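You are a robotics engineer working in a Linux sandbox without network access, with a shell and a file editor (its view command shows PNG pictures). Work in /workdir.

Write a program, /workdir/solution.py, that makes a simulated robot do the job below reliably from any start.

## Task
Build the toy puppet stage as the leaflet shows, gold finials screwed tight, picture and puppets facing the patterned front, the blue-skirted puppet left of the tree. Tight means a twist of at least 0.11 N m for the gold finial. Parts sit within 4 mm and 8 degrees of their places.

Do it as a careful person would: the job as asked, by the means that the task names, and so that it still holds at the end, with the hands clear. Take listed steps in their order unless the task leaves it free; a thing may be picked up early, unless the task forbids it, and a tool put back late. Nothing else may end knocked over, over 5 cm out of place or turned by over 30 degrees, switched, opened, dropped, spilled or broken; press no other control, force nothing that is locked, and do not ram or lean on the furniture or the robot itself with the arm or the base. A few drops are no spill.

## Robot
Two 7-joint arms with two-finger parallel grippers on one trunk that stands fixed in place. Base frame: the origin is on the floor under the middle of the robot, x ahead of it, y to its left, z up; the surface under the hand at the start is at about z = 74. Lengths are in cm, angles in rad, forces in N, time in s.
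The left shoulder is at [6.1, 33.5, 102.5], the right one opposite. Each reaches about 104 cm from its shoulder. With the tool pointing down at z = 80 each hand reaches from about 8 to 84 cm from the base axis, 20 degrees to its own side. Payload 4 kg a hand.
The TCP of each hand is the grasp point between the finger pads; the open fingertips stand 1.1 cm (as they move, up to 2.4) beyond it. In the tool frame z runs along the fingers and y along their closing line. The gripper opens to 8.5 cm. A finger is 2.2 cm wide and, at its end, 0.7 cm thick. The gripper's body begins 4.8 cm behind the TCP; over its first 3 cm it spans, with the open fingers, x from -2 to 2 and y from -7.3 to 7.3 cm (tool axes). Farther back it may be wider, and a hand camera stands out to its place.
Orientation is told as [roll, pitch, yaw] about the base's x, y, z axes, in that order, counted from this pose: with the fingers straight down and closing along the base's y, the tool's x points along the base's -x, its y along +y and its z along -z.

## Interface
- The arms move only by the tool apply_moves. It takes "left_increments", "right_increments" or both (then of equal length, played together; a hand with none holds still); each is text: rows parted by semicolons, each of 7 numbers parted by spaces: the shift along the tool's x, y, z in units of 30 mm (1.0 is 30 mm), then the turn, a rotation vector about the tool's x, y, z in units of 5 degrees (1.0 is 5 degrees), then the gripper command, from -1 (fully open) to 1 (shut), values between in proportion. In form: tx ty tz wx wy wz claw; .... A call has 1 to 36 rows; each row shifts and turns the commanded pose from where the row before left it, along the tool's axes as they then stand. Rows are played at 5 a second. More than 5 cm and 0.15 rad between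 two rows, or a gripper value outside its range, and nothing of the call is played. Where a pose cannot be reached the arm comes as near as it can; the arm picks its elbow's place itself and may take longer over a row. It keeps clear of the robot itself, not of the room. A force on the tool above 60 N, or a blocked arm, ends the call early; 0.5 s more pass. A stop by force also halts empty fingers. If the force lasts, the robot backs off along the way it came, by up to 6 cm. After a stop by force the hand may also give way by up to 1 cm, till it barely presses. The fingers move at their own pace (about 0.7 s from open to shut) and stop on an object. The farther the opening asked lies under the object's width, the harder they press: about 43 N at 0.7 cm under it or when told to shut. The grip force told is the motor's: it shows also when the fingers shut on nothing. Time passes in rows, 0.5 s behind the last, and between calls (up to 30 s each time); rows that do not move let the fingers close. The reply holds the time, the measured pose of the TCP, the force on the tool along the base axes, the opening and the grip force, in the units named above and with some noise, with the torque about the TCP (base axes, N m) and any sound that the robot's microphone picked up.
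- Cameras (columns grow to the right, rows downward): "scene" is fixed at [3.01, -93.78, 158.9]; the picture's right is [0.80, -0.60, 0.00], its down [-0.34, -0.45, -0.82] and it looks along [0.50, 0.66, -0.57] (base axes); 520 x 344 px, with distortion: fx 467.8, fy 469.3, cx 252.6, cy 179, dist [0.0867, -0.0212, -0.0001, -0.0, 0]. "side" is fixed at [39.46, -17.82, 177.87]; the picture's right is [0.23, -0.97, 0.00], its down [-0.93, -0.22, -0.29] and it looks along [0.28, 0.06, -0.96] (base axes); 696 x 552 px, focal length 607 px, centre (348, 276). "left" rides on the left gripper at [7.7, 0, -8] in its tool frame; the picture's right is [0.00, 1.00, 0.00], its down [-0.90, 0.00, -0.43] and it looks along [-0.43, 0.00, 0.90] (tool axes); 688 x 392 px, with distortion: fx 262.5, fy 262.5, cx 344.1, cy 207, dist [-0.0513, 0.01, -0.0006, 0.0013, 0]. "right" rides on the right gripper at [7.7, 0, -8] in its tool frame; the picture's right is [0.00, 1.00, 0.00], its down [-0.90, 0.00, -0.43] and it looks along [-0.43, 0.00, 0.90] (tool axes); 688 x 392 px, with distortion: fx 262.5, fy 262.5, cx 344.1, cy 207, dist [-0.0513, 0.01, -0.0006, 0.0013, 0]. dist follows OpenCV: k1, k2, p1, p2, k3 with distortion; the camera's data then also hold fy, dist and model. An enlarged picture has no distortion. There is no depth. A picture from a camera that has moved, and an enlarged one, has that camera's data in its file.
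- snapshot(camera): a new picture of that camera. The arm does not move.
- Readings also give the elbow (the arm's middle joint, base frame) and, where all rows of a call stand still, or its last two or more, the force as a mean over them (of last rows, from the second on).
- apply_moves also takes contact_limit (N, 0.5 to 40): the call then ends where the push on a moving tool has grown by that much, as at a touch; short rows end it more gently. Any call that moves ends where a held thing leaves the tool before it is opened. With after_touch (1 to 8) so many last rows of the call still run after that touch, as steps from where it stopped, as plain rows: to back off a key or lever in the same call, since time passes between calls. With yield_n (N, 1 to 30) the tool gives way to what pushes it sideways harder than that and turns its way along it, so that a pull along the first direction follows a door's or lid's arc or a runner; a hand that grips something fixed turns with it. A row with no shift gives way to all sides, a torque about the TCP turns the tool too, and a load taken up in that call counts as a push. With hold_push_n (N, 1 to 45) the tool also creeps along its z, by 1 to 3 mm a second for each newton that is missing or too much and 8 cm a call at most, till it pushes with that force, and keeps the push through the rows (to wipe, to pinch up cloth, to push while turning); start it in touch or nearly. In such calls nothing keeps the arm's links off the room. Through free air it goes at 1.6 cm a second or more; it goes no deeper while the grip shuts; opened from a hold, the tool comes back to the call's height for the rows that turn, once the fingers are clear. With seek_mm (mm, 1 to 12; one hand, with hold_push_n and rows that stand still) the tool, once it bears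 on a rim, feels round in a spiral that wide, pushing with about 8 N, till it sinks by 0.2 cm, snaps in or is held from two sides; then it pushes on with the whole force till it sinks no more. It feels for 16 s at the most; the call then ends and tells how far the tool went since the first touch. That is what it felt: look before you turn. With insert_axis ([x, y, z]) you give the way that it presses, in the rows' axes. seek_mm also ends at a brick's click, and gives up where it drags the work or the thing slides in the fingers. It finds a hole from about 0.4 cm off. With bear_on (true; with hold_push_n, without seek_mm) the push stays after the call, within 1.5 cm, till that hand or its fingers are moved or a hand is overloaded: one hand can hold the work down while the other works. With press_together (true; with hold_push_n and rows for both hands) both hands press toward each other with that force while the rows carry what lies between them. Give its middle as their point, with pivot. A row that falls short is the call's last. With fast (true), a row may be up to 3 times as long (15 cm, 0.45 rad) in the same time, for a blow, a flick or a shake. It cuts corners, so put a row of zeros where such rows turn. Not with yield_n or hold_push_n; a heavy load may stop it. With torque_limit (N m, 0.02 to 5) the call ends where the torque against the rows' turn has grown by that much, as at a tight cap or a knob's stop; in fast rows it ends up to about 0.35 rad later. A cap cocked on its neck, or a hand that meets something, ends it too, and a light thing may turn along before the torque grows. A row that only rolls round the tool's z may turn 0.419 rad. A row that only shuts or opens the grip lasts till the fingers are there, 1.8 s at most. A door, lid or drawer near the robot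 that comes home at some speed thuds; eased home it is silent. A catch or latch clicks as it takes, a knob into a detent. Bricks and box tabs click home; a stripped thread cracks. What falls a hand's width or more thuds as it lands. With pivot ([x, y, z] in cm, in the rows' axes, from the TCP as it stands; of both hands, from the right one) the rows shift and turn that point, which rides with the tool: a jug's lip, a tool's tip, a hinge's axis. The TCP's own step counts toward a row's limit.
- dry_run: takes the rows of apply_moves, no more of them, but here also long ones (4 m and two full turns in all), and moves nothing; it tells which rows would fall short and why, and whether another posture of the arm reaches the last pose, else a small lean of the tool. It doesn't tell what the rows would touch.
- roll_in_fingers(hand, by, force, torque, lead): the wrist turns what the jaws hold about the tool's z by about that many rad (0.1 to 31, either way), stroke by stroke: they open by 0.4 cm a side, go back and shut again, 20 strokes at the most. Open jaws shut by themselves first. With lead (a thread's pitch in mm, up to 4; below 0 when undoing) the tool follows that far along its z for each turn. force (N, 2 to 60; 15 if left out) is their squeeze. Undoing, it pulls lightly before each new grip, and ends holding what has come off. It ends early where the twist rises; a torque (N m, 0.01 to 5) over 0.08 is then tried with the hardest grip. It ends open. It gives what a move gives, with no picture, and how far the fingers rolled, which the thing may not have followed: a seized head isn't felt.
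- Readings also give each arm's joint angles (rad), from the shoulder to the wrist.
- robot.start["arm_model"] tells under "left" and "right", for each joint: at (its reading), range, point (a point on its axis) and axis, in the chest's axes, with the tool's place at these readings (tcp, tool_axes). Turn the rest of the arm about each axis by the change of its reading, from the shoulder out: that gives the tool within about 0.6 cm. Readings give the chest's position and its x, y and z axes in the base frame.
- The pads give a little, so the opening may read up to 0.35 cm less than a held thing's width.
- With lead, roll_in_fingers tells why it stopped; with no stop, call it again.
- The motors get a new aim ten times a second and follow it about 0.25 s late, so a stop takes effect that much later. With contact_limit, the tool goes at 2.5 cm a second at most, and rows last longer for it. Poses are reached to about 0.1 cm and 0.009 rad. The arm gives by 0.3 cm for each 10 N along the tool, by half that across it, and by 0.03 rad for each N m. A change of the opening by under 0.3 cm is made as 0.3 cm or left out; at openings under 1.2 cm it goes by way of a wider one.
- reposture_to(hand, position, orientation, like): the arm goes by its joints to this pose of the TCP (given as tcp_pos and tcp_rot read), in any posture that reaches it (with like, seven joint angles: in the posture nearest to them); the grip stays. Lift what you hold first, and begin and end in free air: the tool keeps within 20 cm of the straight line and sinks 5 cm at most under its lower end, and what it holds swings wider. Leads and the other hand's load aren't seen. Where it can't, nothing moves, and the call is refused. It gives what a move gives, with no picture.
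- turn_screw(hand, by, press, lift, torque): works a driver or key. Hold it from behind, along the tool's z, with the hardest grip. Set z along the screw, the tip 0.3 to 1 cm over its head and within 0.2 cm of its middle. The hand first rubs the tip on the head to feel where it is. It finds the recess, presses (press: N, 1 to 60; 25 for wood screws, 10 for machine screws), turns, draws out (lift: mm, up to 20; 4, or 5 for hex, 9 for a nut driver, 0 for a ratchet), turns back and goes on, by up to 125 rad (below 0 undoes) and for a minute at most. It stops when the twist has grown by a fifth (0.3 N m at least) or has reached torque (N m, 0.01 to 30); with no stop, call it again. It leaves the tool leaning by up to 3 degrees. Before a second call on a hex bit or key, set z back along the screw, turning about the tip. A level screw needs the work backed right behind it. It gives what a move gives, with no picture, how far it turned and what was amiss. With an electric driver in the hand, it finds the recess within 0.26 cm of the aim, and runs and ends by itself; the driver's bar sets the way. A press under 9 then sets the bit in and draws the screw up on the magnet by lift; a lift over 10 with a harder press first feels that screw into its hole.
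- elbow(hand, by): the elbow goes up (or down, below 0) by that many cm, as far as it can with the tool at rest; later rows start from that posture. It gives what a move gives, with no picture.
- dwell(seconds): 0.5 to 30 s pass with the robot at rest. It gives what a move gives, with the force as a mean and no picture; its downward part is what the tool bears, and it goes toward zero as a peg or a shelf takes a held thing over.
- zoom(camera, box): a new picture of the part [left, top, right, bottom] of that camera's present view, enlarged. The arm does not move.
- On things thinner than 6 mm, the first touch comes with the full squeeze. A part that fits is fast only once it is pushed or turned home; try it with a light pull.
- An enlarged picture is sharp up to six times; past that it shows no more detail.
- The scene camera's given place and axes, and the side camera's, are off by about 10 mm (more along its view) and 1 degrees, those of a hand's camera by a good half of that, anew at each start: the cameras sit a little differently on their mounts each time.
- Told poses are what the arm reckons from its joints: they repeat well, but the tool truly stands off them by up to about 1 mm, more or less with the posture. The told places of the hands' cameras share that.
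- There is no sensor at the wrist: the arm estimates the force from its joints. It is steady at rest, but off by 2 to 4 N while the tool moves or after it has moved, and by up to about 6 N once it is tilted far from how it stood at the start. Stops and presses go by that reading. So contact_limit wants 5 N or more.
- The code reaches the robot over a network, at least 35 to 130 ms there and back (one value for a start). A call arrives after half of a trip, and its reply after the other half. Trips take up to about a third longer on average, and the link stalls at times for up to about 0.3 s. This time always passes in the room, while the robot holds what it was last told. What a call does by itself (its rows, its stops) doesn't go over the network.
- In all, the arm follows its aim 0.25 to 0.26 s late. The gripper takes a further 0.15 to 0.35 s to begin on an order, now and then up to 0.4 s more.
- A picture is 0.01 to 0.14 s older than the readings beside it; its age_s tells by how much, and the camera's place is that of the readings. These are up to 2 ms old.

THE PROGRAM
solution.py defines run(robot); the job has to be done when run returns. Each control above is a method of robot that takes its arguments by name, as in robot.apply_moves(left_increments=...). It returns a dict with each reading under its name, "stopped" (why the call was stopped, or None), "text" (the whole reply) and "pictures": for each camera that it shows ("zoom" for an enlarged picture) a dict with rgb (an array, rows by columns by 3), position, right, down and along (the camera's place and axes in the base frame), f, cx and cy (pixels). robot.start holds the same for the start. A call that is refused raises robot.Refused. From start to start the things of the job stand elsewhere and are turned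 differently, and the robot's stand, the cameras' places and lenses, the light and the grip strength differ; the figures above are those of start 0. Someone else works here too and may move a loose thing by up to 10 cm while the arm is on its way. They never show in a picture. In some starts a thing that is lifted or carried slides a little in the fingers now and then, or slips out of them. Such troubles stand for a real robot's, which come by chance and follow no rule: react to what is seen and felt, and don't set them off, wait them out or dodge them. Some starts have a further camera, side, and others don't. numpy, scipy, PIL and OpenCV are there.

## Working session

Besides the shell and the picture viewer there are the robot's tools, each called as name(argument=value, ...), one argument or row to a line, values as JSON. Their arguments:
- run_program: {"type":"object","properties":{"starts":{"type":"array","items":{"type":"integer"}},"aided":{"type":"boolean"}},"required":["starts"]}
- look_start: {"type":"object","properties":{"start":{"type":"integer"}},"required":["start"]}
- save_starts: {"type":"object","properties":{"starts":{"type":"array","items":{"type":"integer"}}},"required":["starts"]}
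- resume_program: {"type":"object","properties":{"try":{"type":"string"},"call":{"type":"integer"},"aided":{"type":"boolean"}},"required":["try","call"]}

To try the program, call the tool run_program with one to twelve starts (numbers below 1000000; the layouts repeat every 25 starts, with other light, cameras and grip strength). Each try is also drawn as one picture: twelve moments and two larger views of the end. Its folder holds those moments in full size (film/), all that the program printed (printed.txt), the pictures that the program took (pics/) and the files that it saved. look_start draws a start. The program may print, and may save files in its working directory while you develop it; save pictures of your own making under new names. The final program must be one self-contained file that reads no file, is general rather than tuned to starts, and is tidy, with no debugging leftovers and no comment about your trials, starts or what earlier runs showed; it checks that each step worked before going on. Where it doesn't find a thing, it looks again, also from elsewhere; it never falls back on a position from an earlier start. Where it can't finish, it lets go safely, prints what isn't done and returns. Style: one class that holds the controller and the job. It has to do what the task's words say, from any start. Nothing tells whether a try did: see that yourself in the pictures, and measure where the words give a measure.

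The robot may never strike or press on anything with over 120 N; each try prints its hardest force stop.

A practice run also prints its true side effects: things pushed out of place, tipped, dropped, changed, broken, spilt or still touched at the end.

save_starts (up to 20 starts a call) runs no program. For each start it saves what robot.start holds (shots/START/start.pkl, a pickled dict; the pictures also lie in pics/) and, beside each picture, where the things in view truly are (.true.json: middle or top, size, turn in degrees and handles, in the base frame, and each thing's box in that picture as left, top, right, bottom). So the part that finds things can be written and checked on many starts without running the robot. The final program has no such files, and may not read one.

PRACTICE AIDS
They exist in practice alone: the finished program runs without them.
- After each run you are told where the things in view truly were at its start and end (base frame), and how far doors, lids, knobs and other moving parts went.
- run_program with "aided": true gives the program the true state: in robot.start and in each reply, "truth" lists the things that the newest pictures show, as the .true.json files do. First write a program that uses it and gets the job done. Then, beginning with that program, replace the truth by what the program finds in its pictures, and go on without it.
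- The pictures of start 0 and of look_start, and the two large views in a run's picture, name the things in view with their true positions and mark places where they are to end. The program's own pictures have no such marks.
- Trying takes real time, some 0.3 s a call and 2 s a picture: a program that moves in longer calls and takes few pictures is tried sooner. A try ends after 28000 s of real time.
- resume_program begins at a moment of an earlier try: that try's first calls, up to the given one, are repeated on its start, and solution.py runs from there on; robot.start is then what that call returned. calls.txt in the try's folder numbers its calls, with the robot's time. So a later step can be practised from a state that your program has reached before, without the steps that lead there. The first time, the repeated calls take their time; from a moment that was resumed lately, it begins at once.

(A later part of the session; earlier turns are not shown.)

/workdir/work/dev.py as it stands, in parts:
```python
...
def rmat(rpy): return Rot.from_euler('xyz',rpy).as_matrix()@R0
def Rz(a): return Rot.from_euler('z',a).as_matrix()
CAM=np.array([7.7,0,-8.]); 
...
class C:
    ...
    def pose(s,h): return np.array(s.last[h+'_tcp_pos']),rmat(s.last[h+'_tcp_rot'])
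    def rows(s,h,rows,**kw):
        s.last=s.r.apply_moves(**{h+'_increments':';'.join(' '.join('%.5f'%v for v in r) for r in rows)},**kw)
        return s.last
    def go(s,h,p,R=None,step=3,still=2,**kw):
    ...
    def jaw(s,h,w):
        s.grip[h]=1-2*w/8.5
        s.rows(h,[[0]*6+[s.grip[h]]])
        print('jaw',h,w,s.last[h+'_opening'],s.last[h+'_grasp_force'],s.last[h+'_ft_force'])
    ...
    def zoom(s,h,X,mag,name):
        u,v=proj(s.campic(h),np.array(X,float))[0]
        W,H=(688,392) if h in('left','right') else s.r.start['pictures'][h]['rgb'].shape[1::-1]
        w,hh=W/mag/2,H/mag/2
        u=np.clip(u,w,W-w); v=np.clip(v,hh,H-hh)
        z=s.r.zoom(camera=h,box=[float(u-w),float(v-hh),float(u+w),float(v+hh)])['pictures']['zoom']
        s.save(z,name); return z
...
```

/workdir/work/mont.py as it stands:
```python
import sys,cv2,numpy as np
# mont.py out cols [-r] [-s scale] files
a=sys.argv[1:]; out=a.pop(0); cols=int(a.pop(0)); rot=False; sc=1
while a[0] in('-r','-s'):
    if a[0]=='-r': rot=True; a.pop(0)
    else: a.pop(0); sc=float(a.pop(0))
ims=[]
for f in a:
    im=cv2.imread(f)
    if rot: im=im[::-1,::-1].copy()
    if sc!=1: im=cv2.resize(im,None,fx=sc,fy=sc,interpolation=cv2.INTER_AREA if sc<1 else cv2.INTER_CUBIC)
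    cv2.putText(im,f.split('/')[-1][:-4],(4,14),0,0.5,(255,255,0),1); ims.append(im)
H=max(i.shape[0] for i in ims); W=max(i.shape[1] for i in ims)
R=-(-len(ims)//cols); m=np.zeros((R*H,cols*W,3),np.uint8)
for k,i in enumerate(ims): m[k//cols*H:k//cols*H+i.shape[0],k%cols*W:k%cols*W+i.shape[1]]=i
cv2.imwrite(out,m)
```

View /workdir/work/m.png

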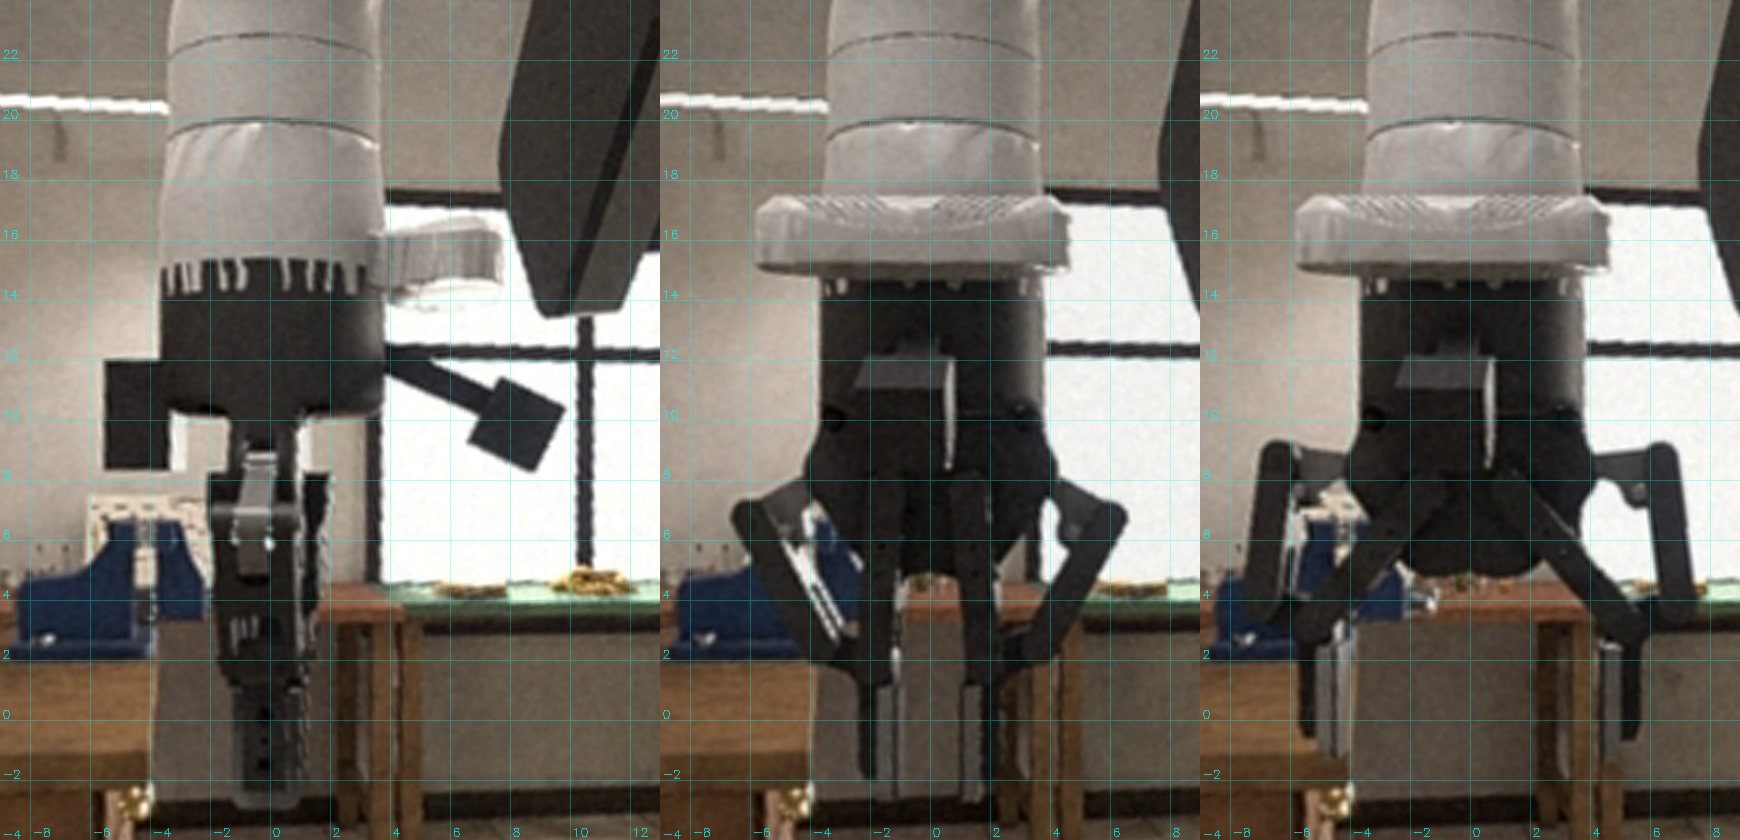

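View /workdir/work/m2.png

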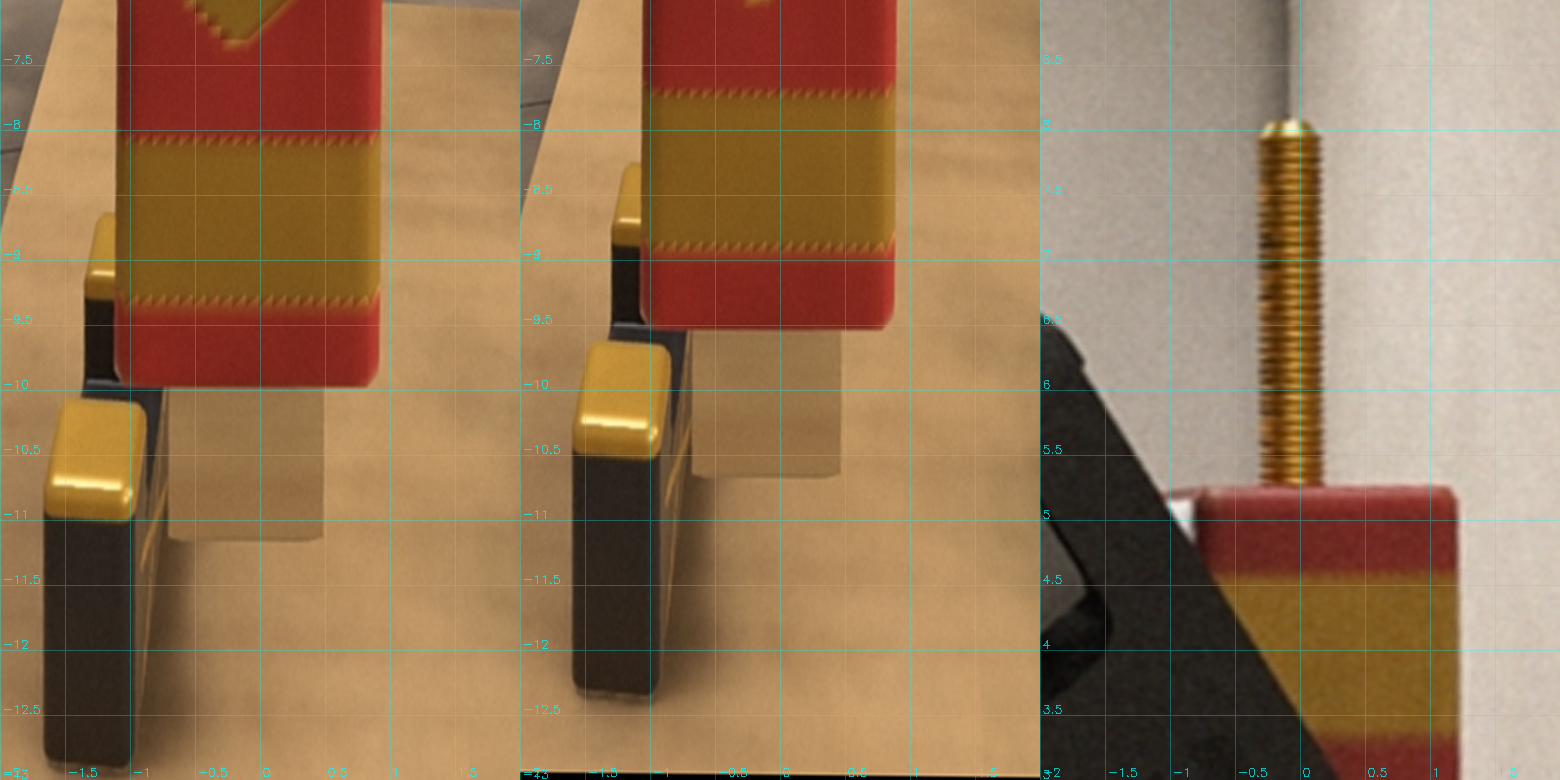

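```bash
cd /workdir; cat > work/arm.py <<'E'
import numpy as np,pickle
from scipy.spatial.transform import Rotation as Rot
import cv2
def rod(v): return cv2.Rodrigues(np.asarray(v,float))[0]
def log(R): return Rot.from_matrix(R).as_rotvec()
class Arm:
    def __init__(s,start,h):
        m=start['arm_model'][h]; s.at=np.array(m['at']); s.lo,s.hi=np.array(m['range']).T
        s.pt=np.array(m['point'])+start['chest position']; s.ax=np.array(m['axis']); s.ax/=np.linalg.norm(s.ax,axis=1)[:,None]
        s.tcp=np.array(m['tcp'])+start['chest position']; s.R=Rot.from_matrix(np.array(m['tool_axes']).T).as_matrix()
    def fk(s,q):
        R=np.eye(3); t=np.zeros(3); P=[];A=[]
        for i in range(7):
            P.append(R@s.pt[i]+t); A.append(R@s.ax[i]); r=rod(s.ax[i]*(q[i]-s.at[i]))
            t=t+R@(s.pt[i]-r@s.pt[i]); R=R@r
        p=R@s.tcp+t; P=np.array(P);A=np.array(A)
        return p,R@s.R,np.vstack([np.cross(A,p-P).T,A.T*30]),P
    def track(s,q,p1,R1,n=30,W=np.ones(7)):
        q=np.array(q); p0,R0,_,_=s.fk(q); rv=log(R1@R0.T)
        for k in range(1,n+3):
            a=min(1,k/n); p,R,J,_=s.fk(q); e=np.r_[p0+(p1-p0)*a-p,30*log(rod(rv*a)@R0@R.T)]
            Jw=J*W; q=q+W*(Jw.T@np.linalg.solve(Jw@Jw.T+np.eye(6)*.1,e))
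        return q
if __name__=='__main__':
    from dev import rmat
    st=pickle.load(open('/workdir/shots/0/start.pkl','rb')); a=Arm(st,'right')
    np.set_printoptions(precision=3,suppress=True)
    seq=[[0.134, 0.859, -0.719, 1.028, 0.529, 1.419, 2.398],[0.093, 0.909, -0.707, 0.958, 0.543, 1.431, 2.482],[0.134, 0.581, -0.571, 1.74, 0.84, 0.723, 1.974],[0.168, 1.023, -0.548, 0.7, 0.363, 1.529, 1.836],[0.293, 1.014, -0.36, 0.66, 0.311, 1.499, 1.063],[0.164, 0.824, -0.288, 1.054, 0.124, 1.11, 0.45],[0.534, 0.602, 0.14, 1.543, 0.164, 0.611, -0.543],[1.21, 0.679, 0.853, 2.086, 0.304, -0.124, -0.972]]
    for q0,q1 in [(a.at,[0.063, 0.583, -0.649, 1.356, 0.794, 1.026, 2.1])]+list(zip(seq,seq[1:])):
        p,R,_,_=a.fk(q1); print(p,np.array(q1),a.track(q0,p,R)-q1)
    a=Arm(st,'left')
    seq=[a.at,[-0.513, 0.239, -0.59, 1.517, 0.133, 1.428, 3.061],[0.593, 1.038, -0.478, 0.618, 0.52, 1.447, 2.267],[0.393, 0.684, -0.469, 1.618, 0.836, 0.527, 2.29],[0.796, 1.164, -0.258, 0.408, 0.536, 1.529, 1.74]]
    for q0,q1 in zip(seq,seq[1:]):
        p,R,_,_=a.fk(q1); print(p,np.array(q1),a.track(q0,p,R)-q1)
    print(a.fk(np.zeros(7))[:2],a.fk(np.zeros(7))[3])
E
cd work; python3 arm.py
```

```text
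[ 66.011 -13.937 102.973] [ 0.063  0.583 -0.649  1.356  0.794  1.026  2.1  ] [-0.004  0.002 -0.009 -0.     0.006  0.003 -0.004]
[ 63.196 -11.013  93.735] [ 0.093  0.909 -0.707  0.958  0.543  1.431  2.482] [-0.001  0.001 -0.003 -0.     0.002  0.001 -0.001]
[ 56.721 -11.077  90.732] [ 0.134  0.581 -0.571  1.74   0.84   0.723  1.974] [-0.001  0.    -0.002 -0.     0.001  0.001 -0.001]
[66.138 -9.536 91.952] [ 0.168  1.023 -0.548  0.7    0.363  1.529  1.836] [-0.001  0.001 -0.003 -0.     0.003  0.    -0.001]
[67.451 -7.501 91.966] [ 0.293  1.014 -0.36   0.66   0.311  1.499  1.063] [-0.002  0.001 -0.007 -0.     0.006  0.001 -0.002]
[ 67.771 -10.793  92.33 ] [ 0.164  0.824 -0.288  1.054  0.124  1.11   0.45 ] [-0.002  0.    -0.004 -0.     0.003  0.    -0.002]
[ 64.266 -11.01   92.044] [ 0.534  0.602  0.14   1.543  0.164  0.611 -0.543] [-0.001 -0.    -0.001 -0.     0.001  0.    -0.001]
[ 58.81  -10.999  89.614] [ 1.21   0.679  0.853  2.086  0.304 -0.124 -0.972] [-0.003 -0.002 -0.005 -0.    -0.027  0.001  0.028]
[ 44.959  35.02  108.044] [-0.513  0.239 -0.59   1.517  0.133  1.428  3.061] [ 0.154 -0.025  0.206  0.005 -0.053 -0.005  0.054]
[ 60.753 -10.942  92.813] [ 0.593  1.038 -0.478  0.618  0.52   1.447  2.267] [ 0.002 -0.001  0.006  0.    -0.006 -0.001  0.002]
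[56.954 -5.156 89.451] [ 0.393  0.684 -0.469  1.618  0.836  0.527  2.29 ] [ 0.    -0.     0.001  0.    -0.001 -0.     0.001]
[ 60.609 -14.737  90.218] [ 0.796  1.164 -0.258  0.408  0.536  1.529  1.74 ] [ 0.    -0.     0.002  0.    -0.001 -0.     0.   ]
(array([  5.999,  32.867, 206.936]), array([[-1., -0., -0.],
       [ 0., -1., -0.],
       [-0., -0.,  1.]])) [[  6.     33.     89.64 ]
 [  6.     33.533 102.48 ]
 [  6.005  34.18  123.519]
 [  6.009  33.54  144.555]
 [  6.008  32.898 165.398]
 [  6.01   32.877 175.986]
 [  6.005  32.866 192.726]]
```

```bash
cd /workdir; cat >> work/arm.py <<'E'
def postures(s,p,R):
    _,R0,J,P=s.fk(np.zeros(7)); sg=np.sign([J[5,0],J[4,1],J[5,2],J[4,3],J[5,4],J[4,5],J[5,6]])
    S=P[1]; l1=P[3,2]-P[1,2]; l2=P[5,2]-P[3,2]; W=p-R[:,2]*(s.fk(np.zeros(7))[0][2]-P[5,2]); d=np.linalg.norm(W-S)
    if d>l1+l2-.3: return []
    n=(W-S)/d; a=(l1*l1-l2*l2+d*d)/2/d; up=np.array([0,0,1.])-n*n[2]; up/=np.linalg.norm(up); out=[]
    for psi in np.radians(np.arange(-100,101,10)):
        E=S+a*n+np.sqrt(l1*l1-a*a)*(rod(n*psi)@up); z=(E-S)/l1; f=(W-E)/l2; y=np.cross(z,f); y/=np.linalg.norm(y)
        A=np.c_[np.cross(y,z),y,z]; B=np.c_[np.cross(y,f),y,f]
        sh=Rot.from_matrix(A).as_euler('ZYZ'); w=Rot.from_matrix(B.T@R@R0.T).as_euler('ZYZ')
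        for ww in(w,w*[1,-1,1]+[np.pi,0,np.pi]):
            q=np.r_[sh,np.arccos(z@f),ww]*sg; q=(q+np.pi)%(2*np.pi)-np.pi
            out.append((q,psi))
    return out
Arm.postures=postures
def best(s,h,p,R):
    c=[]
    for q,psi in s.postures(p,R):
        m=np.minimum(q-s.lo,s.hi-q); m[3]+=.3
        psi0=-.4 if h=='left' else .4
        c.append((np.sum(np.maximum(0,.6-m)**2)*10+(psi-psi0)**2+(abs(q[4])>1.7)*.3,q,m.min()))
    c.sort(key=lambda t:t[0]); return c[0][1] if c and c[0][2]>0 else None
Arm.best=best
E
cat >> work/dev.py <<'E'
from arm import Arm
def rep(s,h,p,R):
    a=Arm(pickle.load(open('/workdir/shots/0/start.pkl','rb')),h); p=np.array(p,float); q=a.best(h,p,R)
    s.last=s.r.reposture_to(hand=h,position=[float(v) for v in p],orientation=[float(v) for v in Rot.from_matrix(R@R0).as_euler('xyz')],like=[float(v) for v in q])
    print('rep',h,p.round(1),q.round(2),s.last[h+'_joint angles'],s.last[h+'_tcp_pos'],s.last['time'],s.last['stopped'])
C.rep=rep
def rview(s,h,X,d,pitch,yaw,roll=0):
    R=rmat([roll,pitch,yaw]); al=R@np.array([-0.43,0,0.903]); s.rep(h,np.array(X)-al*d-R@CAM,R)
C.rview=rview
FY=-0.1595
def fl(a,b,z=0): return np.array([67.535,-11.089,76.4])+Rz(FY)@[a,b,z]
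def tr(s,*names):
    t=s.r.snapshot(camera='side')['truth']
    for x in t:
        if any(n in x['name'] for n in names): print('   T',x['name'],x['centre'],x['yaw'],x['tilt'],x['foot_top_z'])
C.tr=tr
E
cat > solution.py <<'E'
import sys,os,time; sys.path.insert(0,'/workdir/work')
from dev import *
def run(robot):
    c=C(robot)
    c.rview('right',fl(4.2,-12.5,1),28,-0.6,0.9)
    c.rview('right',[62,-40,80],30,0,-1.2)
    c.jaw('left',4.5)
    R=rmat([0,-0.8,np.radians(4)]); P=np.array([82.7,16.4,86.]); ax=R[:,2]
    c.go('left',P-ax*9,R); c.go('left',P,R,step=1.5); c.jaw('left',0); p,Rg=c.pose('left'); hgt=p[2]-76.2
    c.sh('left',[0,0,3],step=.5); c.sh('left',[0,0,7],step=2)
    R=rmat([0,-0.8,FY]); H=fl(4.2,-12.5,hgt)
    c.go('left',[70,8,96],R);c.go('left',H+[0,0,8],R); c.go('left',H+[0,0,2.3],R)
    print(c.last['left_joint angles'])
    c.zoom('left',fl(4.2,-12.5,.5),6,'a0')
    for k,off in enumerate(([.3,0,0],[.2,0,0],[.1,0,0],[-.1,0,0],[-.2,0,0],[0,.1,0],[0,.2,0],[0,-.1,0],[0,0,0])):
        c.go('left',H+off+[0,0,2.3],R); print('== off',off,Rz(-FY)@(c.pose('left')[0]-H)); 
        c.zoom('left',fl(4.2,-12.5,.5),6,f'b{k}')
        c.sh('left',[0,0,-2.8],step=.15,contact_limit=6); print('   depth',Rz(-FY)@(c.pose('left')[0]-H))
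        if k<8: c.sh('left',[0,0,(H[2]+2.3-c.pose('left')[0][2])],step=.5)
    c.tr('post','floor')
E
```

```text
(no output)
```

run_program(
  starts=[0],
  aided=true,
)

```text
start 0: the program ran to its end; ended at 89 s after 48 calls; force stops 0; side effects: stage post1 is still touched; picture: runs/007_start0/film.png
truly, at the start (base frame, cm): stage floor middle [67.5, -11.0, 75.2], turned -99.0 degrees; grooved stage post middle [82.1, 26.4, 84.2], turned -86.0 degrees; black trestle middle [72.1, 25.8, 77.4], turned -86.0 degrees; grooved stage post middle [82.7, 16.4, 84.2], turned 94.0 degrees; black trestle middle [72.7, 15.8, 77.4], turned -86.0 degrees; painted backdrop middle [73.1, -47.1, 81.8], turned -101.0 degrees; carved gable middle [54.9, -4.1, 76.7], turned -99.0 degrees; green banana trunk middle [49.6, -32.6, 75.4], turned -107.0 degrees; blue-skirted little puppet middle [61.1, -52.9, 79.7], turned -101.0 degrees; leaf-shaped tree middle [64.4, -36.2, 80.0], turned -101.0 degrees; red-faced little puppet middle [62.6, -44.5, 79.7], turned -101.0 degrees; gold finial middle [54.9, 29.1, 75.5], turned -133.0 degrees; gold finial middle [60.1, 14.7, 75.5], turned -102.0 degrees
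truly, at the end (base frame, cm): stage floor middle [67.5, -11.0, 75.2], turned -100.0 degrees; grooved stage post middle [82.1, 26.4, 84.2], turned -86.0 degrees; black trestle middle [72.1, 25.8, 77.4], turned -86.0 degrees; grooved stage post middle [69.7, -24.1, 86.1], turned 81.0 degrees; black trestle middle [72.7, 15.8, 77.4], turned -86.0 degrees; painted backdrop middle [73.1, -47.1, 81.8], turned -101.0 degrees; carved gable middle [54.9, -4.1, 76.7], turned -99.0 degrees; green banana trunk middle [49.6, -32.6, 75.4], turned -107.0 degrees; blue-skirted little puppet middle [61.1, -52.9, 79.7], turned -101.0 degrees; leaf-shaped tree middle [64.4, -36.2, 80.0], turned -101.0 degrees; red-faced little puppet middle [62.6, -44.5, 79.7], turned -101.0 degrees; gold finial middle [54.9, 29.1, 75.5], turned -133.0 degrees; gold finial middle [60.1, 14.7, 75.5], turned -102.0 degrees; stage leaflet middle [92.9, -14.6, 87.3], turned -98.0 degrees; figure holder middle [67.2, -45.9, 75.1], turned -101.0 degrees; green paint tin middle [96.6, -50.2, 76.5], turned -99.0 degrees
ow lies on the row's line, as far along as the tool got"]
   depth [-0.02460264  0.17572141  1.68      ]
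 sh left [0.   0.   0.62] -> [69.61, -24.0, 88.47] [-0.003, -0.805, -0.152] None [1.6, -1.5, -1.5] 2.0 []
left [ 69.7  -23.9   88.48] -> [69.81, -23.9, 88.47] [0.004, -0.798, -0.166] None [1.2, -0.6, -1.4] 2.0 
== off [0, 0.2, 0] [0.08082462 0.21293824 2.29      ]
 sh left [ 0.   0.  -2.8] -> [69.75, -23.85, 87.86] [0.0, -0.801, -0.162] stopped in row 9 (left hand): the force on the tool changed by as much as was asked; the commanded pose now lies on the row's line, as far along as the tool got [1.2, -0.7, 1.1] 2.0 ["stopped in row 9 (left hand): the force on the tool changed by as much as was asked; the commanded pose now lies on the row's line, as far along as the tool got"]
   depth [0.01364498 0.25277411 1.68      ]
 sh left [0.   0.   0.62] -> [69.79, -23.86, 88.43] [0.0, -0.801, -0.162] None [1.0, 0.0, -1.7] 2.0 []
left [ 69.7  -24.2   88.48] -> [69.65, -24.22, 88.49] [0.004, -0.794, -0.166] None [0.6, -0.2, -1.1] 2.0 
== off [0, -0.1, 0] [-0.02632061 -0.12841187  2.31      ]
 sh left [ 0.   0.  -2.8] -> [69.65, -24.22, 87.89] [0.004, -0.796, -0.166] stopped in row 10 (left hand): the force on the tool changed by as much as was asked; the commanded pose now lies on the row's line, as far along as the tool got [1.8, -0.9, 0.2] 2.0 ["stopped in row 10 (left hand): the force on the tool changed by as much as was asked; the commanded pose now lies on the row's line, as far along as the tool got"]
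   depth [-0.02632061 -0.12841187  1.71      ]
 sh left [0.   0.   0.59] -> [69.64, -24.19, 88.47] [0.003, -0.794, -0.166] None [0.6, 0.1, -2.3] 2.0 []
left [ 69.7  -24.1   88.48] -> [69.69, -24.16, 88.49] [-0.002, -0.803, -0.152] None [0.2, -1.6, -2.0] 2.0 
== off [0, 0, 0] [ 0.00364219 -0.06282048  2.31      ]
 sh left [ 0.   0.  -2.8] -> [69.66, -24.14, 87.88] [-0.002, -0.803, -0.154] stopped in row 9 (left hand): the force on the tool changed by as much as was asked; the commanded pose now lies on the row's line, as far along as the tool got [1.8, -0.7, -0.6] 2.0 ["stopped in row 9 (left hand): the force on the tool changed by as much as was asked; the commanded pose now lies on the row's line, as far along as the tool got"]
   depth [-0.02915351 -0.04783908  1.7       ]
   T stage floor [67.5, -11.0, 75.2] -100.0 0 [74.0, 76.4]
   T grooved stage post [82.1, 26.4, 84.2] -86.0 0 [74.5, 94.0]
   T grooved stage post [69.7, -24.1, 86.1] 81.0 0 [76.4, 95.9]
```

```bash
cd /workdir; cat runs/007_start0/printed.txt | cut -c1-330; cd runs/007_start0;  python3 ../../work/mont.py /workdir/work/m.png 3 -r -s .7 b?.png
```

```text
rep right [ 61.4 -34.5  89.2] [-0.67  0.68 -0.55  1.73 -0.38  0.6  -1.68] [-0.649, 0.684, -0.497, 1.707, -0.424, 0.614, -1.627] [61.41, -34.6, 89.22] 12.8 None
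rep right [ 60.1 -35.2  99.1] [-0.31  0.64 -0.54  1.21  0.32  1.37  1.74] [-0.328, 0.658, -0.553, 1.197, 0.33, 1.372, 1.749] [60.08, -35.16, 99.09] 23.3 None
jaw left 4.5 4.52 0.0 [0.0, -0.8, 0.1]
left [76.26 15.95 92.27] -> [76.28, 15.95, 92.31] [-0.003, -0.796, 0.07] None [0.7, 0.5, -2.1] 4.52 
left [82.7 16.4 86. ] -> [82.7, 16.42, 85.95] [0.007, -0.801, 0.063] None [1.5, -0.6, -1.1] 4.52 
jaw left 0 2.0 42.3 [1.4, -1.1, -1.0]
 sh left [0. 0. 3.] -> [82.74, 16.45, 89.03] [0.007, -0.803, 0.063] None [1.3, 0.7, -1.3] 2.0 []
 sh left [0. 0. 7.] -> [82.71, 16.43, 96.06] [0.005, -0.801, 0.065] None [0.8, -1.0, -1.3] 2.0 []
left [70.  8. 96.] -> [70.01, 7.98, 95.97] [0.0, -0.802, -0.155] None [2.5, -0.4, -0.9] 2.0 
left [ 69.7  -24.1   94.18] -> [69.6, -24.05, 94.15] [-0.005, -0.805, -0.161] None [0.9, -1.1, -0.5] 2.0 
left [ 69.7  -24.1   88.48] -> [69.72, -24.1, 88.49] [0.003, -0.798, -0.157] None [2.3, -1.1, 0.7] 2.0 
[0.871, 1.148, -0.119, 0.744, 0.904, 0.81, 1.909]
left [ 70.   -24.1   88.48] -> [69.94, -24.14, 88.49] [0.004, -0.798, -0.166] None [0.1, 0.2, -0.8] 2.0 
== off [0.3, 0, 0] [ 0.2472924 -0.0033682  2.31     ]
 sh left [ 0.   0.  -2.8] -> [69.93, -24.16, 87.88] [0.004, -0.798, -0.166] stopped in row 10 (left hand): the force on the tool changed by as much as was asked; the commanded pose now lies on the row's line, as far along as the tool got [1.3, 0.3, 1.2] 2.0 ["stopped in row 10 (left hand): the force on the tool changed by as muc
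   depth [ 0.24059583 -0.02470258  1.7       ]
 sh left [0.  0.  0.6] -> [69.89, -24.11, 88.42] [0.004, -0.798, -0.166] None [1.0, -0.1, -1.5] 2.0 []
left [ 69.9  -24.1   88.48] -> [69.88, -24.11, 88.54] [0.004, -0.798, -0.164] None [1.3, -1.5, -1.5] 2.0 
== off [0.2, 0, 0] [0.18328926 0.01672153 2.36      ]
 sh left [ 0.   0.  -2.8] -> [69.9, -24.15, 87.88] [0.004, -0.798, -0.166] stopped in row 8 (left hand): the force on the tool changed by as much as was asked; the commanded pose now lies on the row's line, as far along as the tool got [1.2, 0.3, 1.4] 2.0 ["stopped in row 8 (left hand): the force on the tool changed by as much a
   depth [ 0.20938838 -0.01959425  1.7       ]
 sh left [0.  0.  0.6] -> [69.92, -24.07, 88.48] [0.004, -0.798, -0.166] None [1.6, -0.8, -1.9] 2.0 []
left [ 69.8  -24.1   88.48] -> [69.86, -24.15, 88.44] [-0.002, -0.804, -0.152] None [1.9, -0.5, -1.6] 2.0 
== off [0.1, 0, 0] [ 0.1698961  -0.02594723  2.26      ]
 sh left [ 0.   0.  -2.8] -> [69.83, -24.17, 87.88] [-0.004, -0.806, -0.152] stopped in row 6 (left hand): the force on the tool changed by as much as was asked; the commanded pose now lies on the row's line, as far along as the tool got [1.8, 0.2, 1.1] 2.0 ["stopped in row 6 (left hand): the force on the tool changed by as much
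   depth [ 0.14345339 -0.05045811  1.7       ]
 sh left [0.  0.  0.6] -> [69.8, -24.12, 88.44] [-0.001, -0.805, -0.152] None [0.9, -1.0, -1.7] 2.0 []
left [ 69.6  -24.1   88.48] -> [69.58, -24.07, 88.56] [-0.007, -0.792, -0.157] None [2.0, -0.5, -1.0] 2.0 
== off [-0.1, 0, 0] [-0.11925577  0.00856643  2.38      ]
 sh left [ 0.   0.  -2.8] -> [69.63, -24.09, 86.18] [-0.003, -0.794, -0.16] stopped in row 20 (left hand): the force on the tool changed by as much as was asked; the commanded pose now lies on the row's line, as far along as the tool got [1.3, -0.6, 2.7] 2.0 ["stopped in row 20 (left hand): the force on the tool changed by as mu
   depth [-0.06671394 -0.00323847  0.        ]
 sh left [0.  0.  2.3] -> [69.68, -24.06, 88.48] [-0.008, -0.793, -0.157] None [0.6, -1.6, -2.4] 2.0 []
left [ 69.5  -24.1   88.48] -> [69.54, -24.07, 88.48] [0.003, -0.798, -0.164] None [1.3, -0.4, -1.6] 2.0 
== off [-0.2, 0, 0] [-1.58748045e-01  2.21345065e-03  2.30000000e+00]
 sh left [ 0.   0.  -2.8] -> [69.41, -24.15, 86.18] [0.005, -0.799, -0.166] stopped in row 19 (left hand): the force on the tool changed by as much as was asked; the commanded pose now lies on the row's line, as far along as the tool got [0.9, -0.6, 2.6] 2.0 ["stopped in row 19 (left hand): the force on the tool changed by as mu
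   depth [-0.27439197 -0.09741829  0.        ]
 sh left [0.  0.  2.3] -> [69.41, -24.14, 88.53] [0.003, -0.798, -0.164] None [0.7, -1.4, -3.3] 2.0 []
left [ 69.7  -24.    88.48] -> [69.7, -23.95, 88.39] [-0.003, -0.805, -0.152] None [0.9, 0.9, 0.9] 2.0 
== off [0, 0.1, 0] [-0.0198379  0.1461022  2.21     ]
 sh left [ 0.   0.  -2.8] -> [69.7, -23.92, 87.86] [-0.003, -0.805, -0.152] stopped in row 10 (left hand): the force on the tool changed by as much as was asked; the commanded pose now lies on the row's line, as far along as the tool got [0.2, -0.4, 0.9] 2.0 ["stopped in row 10 (left hand): the force on the tool changed by as mu
   depth [-0.02460264  0.17572141  1.68      ]
 sh left [0.   0.   0.62] -> [69.61, -24.0, 88.47] [-0.003, -0.805, -0.152] None [1.6, -1.5, -1.5] 2.0 []
left [ 69.7  -23.9   88.48] -> [69.81, -23.9, 88.47] [0.004, -0.798, -0.166] None [1.2, -0.6, -1.4] 2.0 
== off [0, 0.2, 0] [0.08082462 0.21293824 2.29      ]
 sh left [ 0.   0.  -2.8] -> [69.75, -23.85, 87.86] [0.0, -0.801, -0.162] stopped in row 9 (left hand): the force on the tool changed by as much as was asked; the commanded pose now lies on the row's line, as far along as the tool got [1.2, -0.7, 1.1] 2.0 ["stopped in row 9 (left hand): the force on the tool changed by as much a
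   depth [0.01364498 0.25277411 1.68      ]
 sh left [0.   0.   0.62] -> [69.79, -23.86, 88.43] [0.0, -0.801, -0.162] None [1.0, 0.0, -1.7] 2.0 []
left [ 69.7  -24.2   88.48] -> [69.65, -24.22, 88.49] [0.004, -0.794, -0.166] None [0.6, -0.2, -1.1] 2.0 
== off [0, -0.1, 0] [-0.02632061 -0.12841187  2.31      ]
 sh left [ 0.   0.  -2.8] -> [69.65, -24.22, 87.89] [0.004, -0.796, -0.166] stopped in row 10 (left hand): the force on the tool changed by as much as was asked; the commanded pose now lies on the row's line, as far along as the tool got [1.8, -0.9, 0.2] 2.0 ["stopped in row 10 (left hand): the force on the tool changed by as mu
   depth [-0.02632061 -0.12841187  1.71      ]
 sh left [0.   0.   0.59] -> [69.64, -24.19, 88.47] [0.003, -0.794, -0.166] None [0.6, 0.1, -2.3] 2.0 []
left [ 69.7  -24.1   88.48] -> [69.69, -24.16, 88.49] [-0.002, -0.803, -0.152] None [0.2, -1.6, -2.0] 2.0 
== off [0, 0, 0] [ 0.00364219 -0.06282048  2.31      ]
 sh left [ 0.   0.  -2.8] -> [69.66, -24.14, 87.88] [-0.002, -0.803, -0.154] stopped in row 9 (left hand): the force on the tool changed by as much as was asked; the commanded pose now lies on the row's line, as far along as the tool got [1.8, -0.7, -0.6] 2.0 ["stopped in row 9 (left hand): the force on the tool changed by as mu
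   depth [-0.02915351 -0.04783908  1.7       ]
   T stage floor [67.5, -11.0, 75.2] -100.0 0 [74.0, 76.4]
   T grooved stage post [82.1, 26.4, 84.2] -86.0 0 [74.5, 94.0]
   T grooved stage post [69.7, -24.1, 86.1] 81.0 0 [76.4, 95.9]
```

View /workdir/work/m.png

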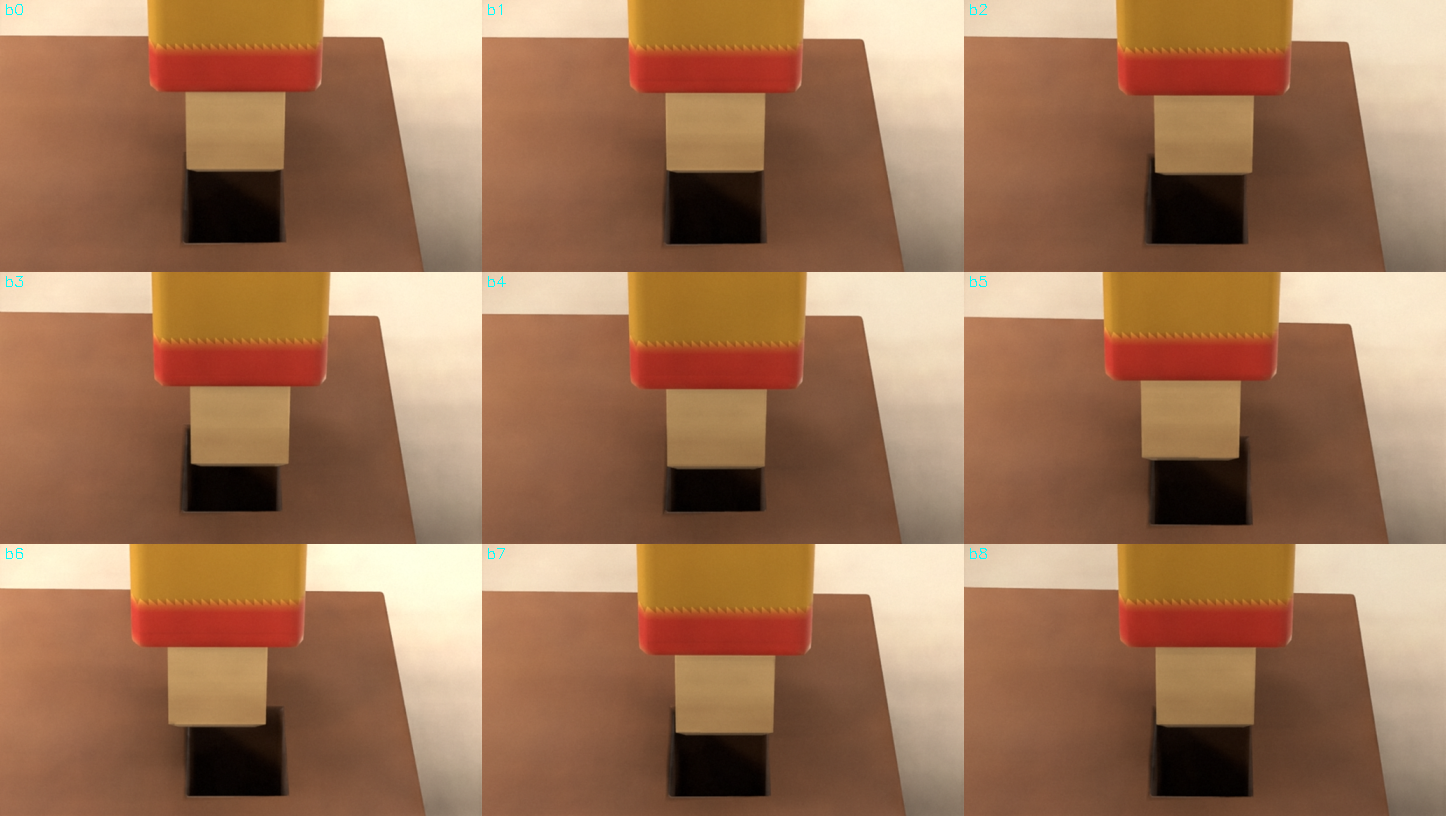

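```bash
cd /workdir; head -14 runs/007_start0/calls.txt; cat >> work/dev.py <<'E'
def extra(s): return [l[:260] for l in s.last['text'].split('\n') if not l.startswith(('left_','right_','chest','left j','right j'))]
def seek(s,h,mm=4,n=8,rows=3,axis=(0,0,-1)):
    p,R=s.pose(h); t=s.last['time']
    s.rows(h,[[0]*6+[s.grip[h]]]*rows,hold_push_n=n,seek_mm=mm,insert_axis=[float(v) for v in R.T@np.array(axis,float)])
    print(' seek',h,round(s.last['time']-t,1),(s.pose(h)[0]-p).round(2),s.last[h+'_tcp_rot'],s.last[h+'_ft_force'],extra(s))
C.seek=seek
def sh(s,h,d,step=1.0,still=1,**kw):
    p,R=s.pose(h); d=np.array(d,float); n=int(min(34,max(1,np.ceil(np.linalg.norm(d)/step))))
    s.rows(h,[list(R.T@d/n/3)+[0,0,0,s.grip[h]]]*n+[[0]*6+[s.grip[h]]]*still,**kw)
    print(' sh',h,d.round(2),'->',s.last[h+'_tcp_pos'],s.last[h+'_tcp_rot'],(s.last['stopped'] or '')[:70],s.last[h+'_ft_force'],s.last[h+'_opening'],[l for l in extra(s)[1:] if not l.startswith('stopped')])
C.sh=sh
np.set_printoptions(precision=3,suppress=True)
E
cat > solution.py <<'E'
import sys,os,time; sys.path.insert(0,'/workdir/work')
from dev import *
def run(robot):
    c=C(robot); hgt=9.78
    R=rmat([0,-0.8,FY]); H=fl(4.2,-12.5,hgt)-[.15,0,0]
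    for k,off in enumerate(([.15,0,0],[-.2,0,0],[0,.2,0],[.15,-.15,0],[.3,0,0],[0,0,0])):
        c.go('left',H+off+[0,0,2.1],R); print('== off',off,Rz(-FY)@(c.pose('left')[0]-H)); 
        c.zoom('left',fl(4.2,-12.5,.5),6,f'b{k}'); t=time.time()
        c.seek('left',4,8); print('   depth',Rz(-FY)@(c.pose('left')[0]-H),time.time()-t)
        c.zoom('left',fl(4.2,-12.5,.5),6,f'c{k}'); c.tr('post','floor')
        if k<5: c.sh('left',[0,0,(H[2]+2.3-c.pose('left')[0][2])],step=.5)
E
```

```text
1 12.8 s reposture_to
2 23.3 s reposture_to
3 24.8 s apply_moves
4 28.4 s apply_moves
5 30.7 s apply_moves
6 32.1 s apply_moves
7 34.0 s apply_moves
8 35.6 s apply_moves
9 37.8 s apply_moves
10 40.9 s apply_moves
11 42.3 s apply_moves
12 42.3 s zoom
13 43.5 s apply_moves
14 43.6 s zoom
```

resume_program(
  try="007_start0",
  call=11,
  aided=true,
)

```text
start 0: the program ran to its end; ended at 129 s after 35 calls; force stops 0; side effects: stage post1 is still touched; picture: runs/008_start0/film.png
truly, at the start (base frame, cm): stage floor middle [67.5, -11.0, 75.2], turned -99.0 degrees; grooved stage post middle [82.1, 26.4, 84.2], turned -86.0 degrees; black trestle middle [72.1, 25.8, 77.4], turned -86.0 degrees; grooved stage post middle [82.7, 16.4, 84.2], turned 94.0 degrees; black trestle middle [72.7, 15.8, 77.4], turned -86.0 degrees; painted backdrop middle [73.1, -47.1, 81.8], turned -101.0 degrees; carved gable middle [54.9, -4.1, 76.7], turned -99.0 degrees; green banana trunk middle [49.6, -32.6, 75.4], turned -107.0 degrees; blue-skirted little puppet middle [61.1, -52.9, 79.7], turned -101.0 degrees; leaf-shaped tree middle [64.4, -36.2, 80.0], turned -101.0 degrees; red-faced little puppet middle [62.6, -44.5, 79.7], turned -101.0 degrees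; gold finial middle [54.9, 29.1, 75.5], turned -133.0 degrees; gold finial middle [60.1, 14.7, 75.5], turned -102.0 degrees
truly, at the end (base frame, cm): stage floor middle [67.5, -11.1, 75.2], turned -100.0 degrees; grooved stage post middle [82.1, 26.4, 84.2], turned -86.0 degrees; black trestle middle [72.1, 25.8, 77.4], turned -86.0 degrees; grooved stage post middle [70.0, -23.9, 83.4], turned 82.0 degrees; black trestle middle [72.7, 15.8, 77.4], turned -86.0 degrees; painted backdrop middle [73.1, -47.1, 81.8], turned -101.0 degrees; carved gable middle [54.9, -4.1, 76.7], turned -99.0 degrees; green banana trunk middle [49.6, -32.6, 75.4], turned -107.0 degrees; blue-skirted little puppet middle [61.1, -52.9, 79.7], turned -101.0 degrees; leaf-shaped tree middle [64.4, -36.2, 80.0], turned -101.0 degrees; red-faced little puppet middle [62.6, -44.5, 79.7], turned -101.0 degrees; gold finial middle [54.9, 29.1, 75.5], turned -133.0 degrees; gold finial middle [60.1, 14.7, 75.5], turned -102.0 degrees; figure holder middle [67.2, -45.9, 75.1], turned -101.0 degrees; stage leaflet middle [92.9, -14.6, 87.3], turned -98.0 degrees; green paint tin middle [96.6, -50.2, 76.5], turned -99.0 degrees
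or [67.5, -11.1, 75.2] -100.0 0 [74.0, 76.4]
   T grooved stage post [82.1, 26.4, 84.2] -86.0 0 [74.5, 94.0]
   T grooved stage post [69.6, -24.1, 85.6] 83.0 23 [76.2, 94.9]
 sh left [0.   0.   1.55] -> [69.39, -23.78, 87.5] [0.004, -0.793, -0.135]  [0.7, -2.0, -1.1] 2.0 []
left [ 69.7  -24.25  88.28] -> [69.68, -24.26, 88.36] [-0.004, -0.801, -0.155] None [1.2, -1.1, -1.2] 2.0 
== off [0.15, -0.15, 0] [ 0.158 -0.139  2.18 ]
 seek left 13.9 [ 0.48  0.19 -2.67] [-0.011, -0.792, -0.133] [0.1, -0.6, -0.1] ['time: 104.9', 'the left tool went since the first touch: [0.48, 0.31, -1.25]', 'stopped in row 3 (left hand): it sank and bears again, or is held from two sides; the commanded pose is now the measured one']
   depth [ 0.601  0.125 -0.49 ] 20.565724849700928
   T stage floor [67.5, -11.1, 75.2] -100.0 0 [74.0, 76.4]
   T grooved stage post [82.1, 26.4, 84.2] -86.0 0 [74.5, 94.0]
   T grooved stage post [70.6, -24.1, 84.5] 82.0 37 [76.1, 92.9]
 sh left [0.   0.   2.79] -> [70.13, -24.05, 88.53] [-0.01, -0.794, -0.133]  [1.1, -0.9, -2.2] 2.0 []
left [ 69.85 -24.1   88.28] -> [69.84, -24.09, 88.31] [0.002, -0.798, -0.157] None [2.3, -1.1, -1.3] 2.0 
== off [0.3, 0, 0] [0.289 0.054 2.13 ]
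 seek left 7.3 [ 0.42 -0.1  -3.21] [0.0, -0.742, -0.171] [0.8, -0.5, 1.7] ['time: 115.4', 'the left tool went since the first touch: [0.36, -0.13, -0.57]', 'stopped in row 3 (left hand): it sank and bears again, or is held from two sides; the commanded pose is now the measured one']
   depth [ 0.719  0.022 -1.08 ] 9.633721828460693
   T stage floor [67.5, -11.1, 75.2] -100.0 0 [74.0, 76.4]
   T grooved stage post [82.1, 26.4, 84.2] -86.0 0 [74.5, 94.0]
   T grooved stage post [70.6, -24.2, 83.9] 80.0 42 [76.0, 91.8]
 sh left [0.   0.   3.38] -> [70.23, -24.16, 88.57] [0.0, -0.744, -0.169]  [0.7, -0.9, -2.8] 2.0 []
left [ 69.55 -24.1   88.28] -> [69.59, -24.15, 88.28] [-0.005, -0.798, -0.157] None [1.1, -0.5, -0.5] 2.0 
== off [0, 0, 0] [ 0.051 -0.045  2.1  ]
 seek left 10.0 [-0.02  0.29 -3.9 ] [-0.012, -0.763, -0.145] [0.1, -0.3, -0.3] ['time: 128.8', 'the left tool went since the first touch: [-0.06, 0.29, -0.99]', 'stopped in row 3 (left hand): it sank and bears again, or is held from two sides; the commanded pose is now the measured one']
   depth [-0.014  0.238 -1.8  ] 11.794640302658081
   T stage floor [67.5, -11.1, 75.2] -100.0 0 [74.0, 76.4]
   T grooved stage post [82.1, 26.4, 84.2] -86.0 0 [74.5, 94.0]
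   T grooved stage post [70.0, -23.9, 83.4] 82.0 48 [76.1, 90.7]
```

```bash
cd /workdir; ls runs; cat runs/008*/printed.txt | cut -c1-530; cd runs/008*;  python3 ../../work/mont.py /workdir/work/m.png 6 -r -s .45 b?.png c?.png
```

```text
003_start0
004_start0
005_start0
006_start0
007_start0
008_start0
left [ 69.7  -24.1   88.28] -> [69.73, -24.09, 88.3] [0.003, -0.798, -0.166] None [-0.3, 0.0, 0.2] 2.0 
== off [0.15, 0, 0] [0.18  0.036 2.12 ]
 seek left 4.0 [ 0.   -0.14 -2.1 ] [0.012, -0.791, -0.169] [0.3, -0.8, 1.2] ['time: 47.4', 'the left tool went since the first touch: [0.02, -0.06, -1.53]', 'stopped in row 3 (left hand): it sank and bears again, or is held from two sides; the commanded pose is now the measured one']
   depth [ 0.202 -0.102  0.02 ] 5.687062501907349
   T stage floor [67.6, -11.0, 75.2] -99.0 0 [74.0, 76.4]
   T grooved stage post [82.1, 26.4, 84.2] -86.0 0 [74.5, 94.0]
   T grooved stage post [69.8, -24.1, 84.5] 81.0 1 [74.7, 94.2]
 sh left [0.   0.   2.28] -> [69.79, -24.24, 88.49] [0.012, -0.791, -0.168]  [0.4, -0.1, -2.9] 2.0 []
left [ 69.35 -24.1   88.28] -> [69.26, -24.04, 88.2] [0.007, -0.797, -0.164] None [2.8, -2.5, -0.8] 2.0 
== off [-0.2, 0, 0] [-0.292  0.011  2.02 ]
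 seek left 17.7 [ 0.03 -0.27 -0.49] [0.007, -0.816, -0.152] [4.2, -0.1, 6.6] ['time: 68.1', 'the left tool went since the first touch: [0.0, -0.24, -0.17]']
   depth [-0.219 -0.251  1.53 ] 27.0834903717041
   T stage floor [67.5, -11.1, 75.2] -100.0 0 [74.0, 76.4]
   T grooved stage post [82.1, 26.4, 84.2] -86.0 0 [74.5, 94.0]
   T grooved stage post [69.4, -24.3, 86.1] 82.0 7 [76.3, 95.9]
 sh left [0.   0.   0.77] -> [68.89, -24.32, 87.68] [-0.002, -0.806, -0.146]  [4.0, -0.1, 1.8] 2.0 []
left [ 69.55 -23.9   88.28] -> [69.52, -23.93, 88.03] [0.0, -0.793, -0.162] None [1.4, 0.0, -0.9] 2.0 
== off [0, 0.2, 0] [-0.053  0.161  1.85 ]
 seek left 17.7 [-0.12 -0.19 -1.1 ] [-0.011, -0.792, -0.124] [0.8, -2.4, 8.0] ['time: 88.2', 'the left tool went since the first touch: [-0.16, -0.12, -0.76]']
   depth [-0.141 -0.046  0.75 ] 24.795517444610596
   T stage floor [67.5, -11.1, 75.2] -100.0 0 [74.0, 76.4]
   T grooved stage post [82.1, 26.4, 84.2] -86.0 0 [74.5, 94.0]
   T grooved stage post [69.6, -24.1, 85.6] 83.0 23 [76.2, 94.9]
 sh left [0.   0.   1.55] -> [69.39, -23.78, 87.5] [0.004, -0.793, -0.135]  [0.7, -2.0, -1.1] 2.0 []
left [ 69.7  -24.25  88.28] -> [69.68, -24.26, 88.36] [-0.004, -0.801, -0.155] None [1.2, -1.1, -1.2] 2.0 
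== off [0.15, -0.15, 0] [ 0.158 -0.139  2.18 ]
 seek left 13.9 [ 0.48  0.19 -2.67] [-0.011, -0.792, -0.133] [0.1, -0.6, -0.1] ['time: 104.9', 'the left tool went since the first touch: [0.48, 0.31, -1.25]', 'stopped in row 3 (left hand): it sank and bears again, or is held from two sides; the commanded pose is now the measured one']
   depth [ 0.601  0.125 -0.49 ] 20.565724849700928
   T stage floor [67.5, -11.1, 75.2] -100.0 0 [74.0, 76.4]
   T grooved stage post [82.1, 26.4, 84.2] -86.0 0 [74.5, 94.0]
   T grooved stage post [70.6, -24.1, 84.5] 82.0 37 [76.1, 92.9]
 sh left [0.   0.   2.79] -> [70.13, -24.05, 88.53] [-0.01, -0.794, -0.133]  [1.1, -0.9, -2.2] 2.0 []
left [ 69.85 -24.1   88.28] -> [69.84, -24.09, 88.31] [0.002, -0.798, -0.157] None [2.3, -1.1, -1.3] 2.0 
== off [0.3, 0, 0] [0.289 0.054 2.13 ]
 seek left 7.3 [ 0.42 -0.1  -3.21] [0.0, -0.742, -0.171] [0.8, -0.5, 1.7] ['time: 115.4', 'the left tool went since the first touch: [0.36, -0.13, -0.57]', 'stopped in row 3 (left hand): it sank and bears again, or is held from two sides; the commanded pose is now the measured one']
   depth [ 0.719  0.022 -1.08 ] 9.633721828460693
   T stage floor [67.5, -11.1, 75.2] -100.0 0 [74.0, 76.4]
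   T grooved stage post [82.1, 26.4, 84.2] -86.0 0 [74.5, 94.0]
   T grooved stage post [70.6, -24.2, 83.9] 80.0 42 [76.0, 91.8]
 sh left [0.   0.   3.38] -> [70.23, -24.16, 88.57] [0.0, -0.744, -0.169]  [0.7, -0.9, -2.8] 2.0 []
left [ 69.55 -24.1   88.28] -> [69.59, -24.15, 88.28] [-0.005, -0.798, -0.157] None [1.1, -0.5, -0.5] 2.0 
== off [0, 0, 0] [ 0.051 -0.045  2.1  ]
 seek left 10.0 [-0.02  0.29 -3.9 ] [-0.012, -0.763, -0.145] [0.1, -0.3, -0.3] ['time: 128.8', 'the left tool went since the first touch: [-0.06, 0.29, -0.99]', 'stopped in row 3 (left hand): it sank and bears again, or is held from two sides; the commanded pose is now the measured one']
   depth [-0.014  0.238 -1.8  ] 11.794640302658081
   T stage floor [67.5, -11.1, 75.2] -100.0 0 [74.0, 76.4]
   T grooved stage post [82.1, 26.4, 84.2] -86.0 0 [74.5, 94.0]
   T grooved stage post [70.0, -23.9, 83.4] 82.0 48 [76.1, 90.7]
```

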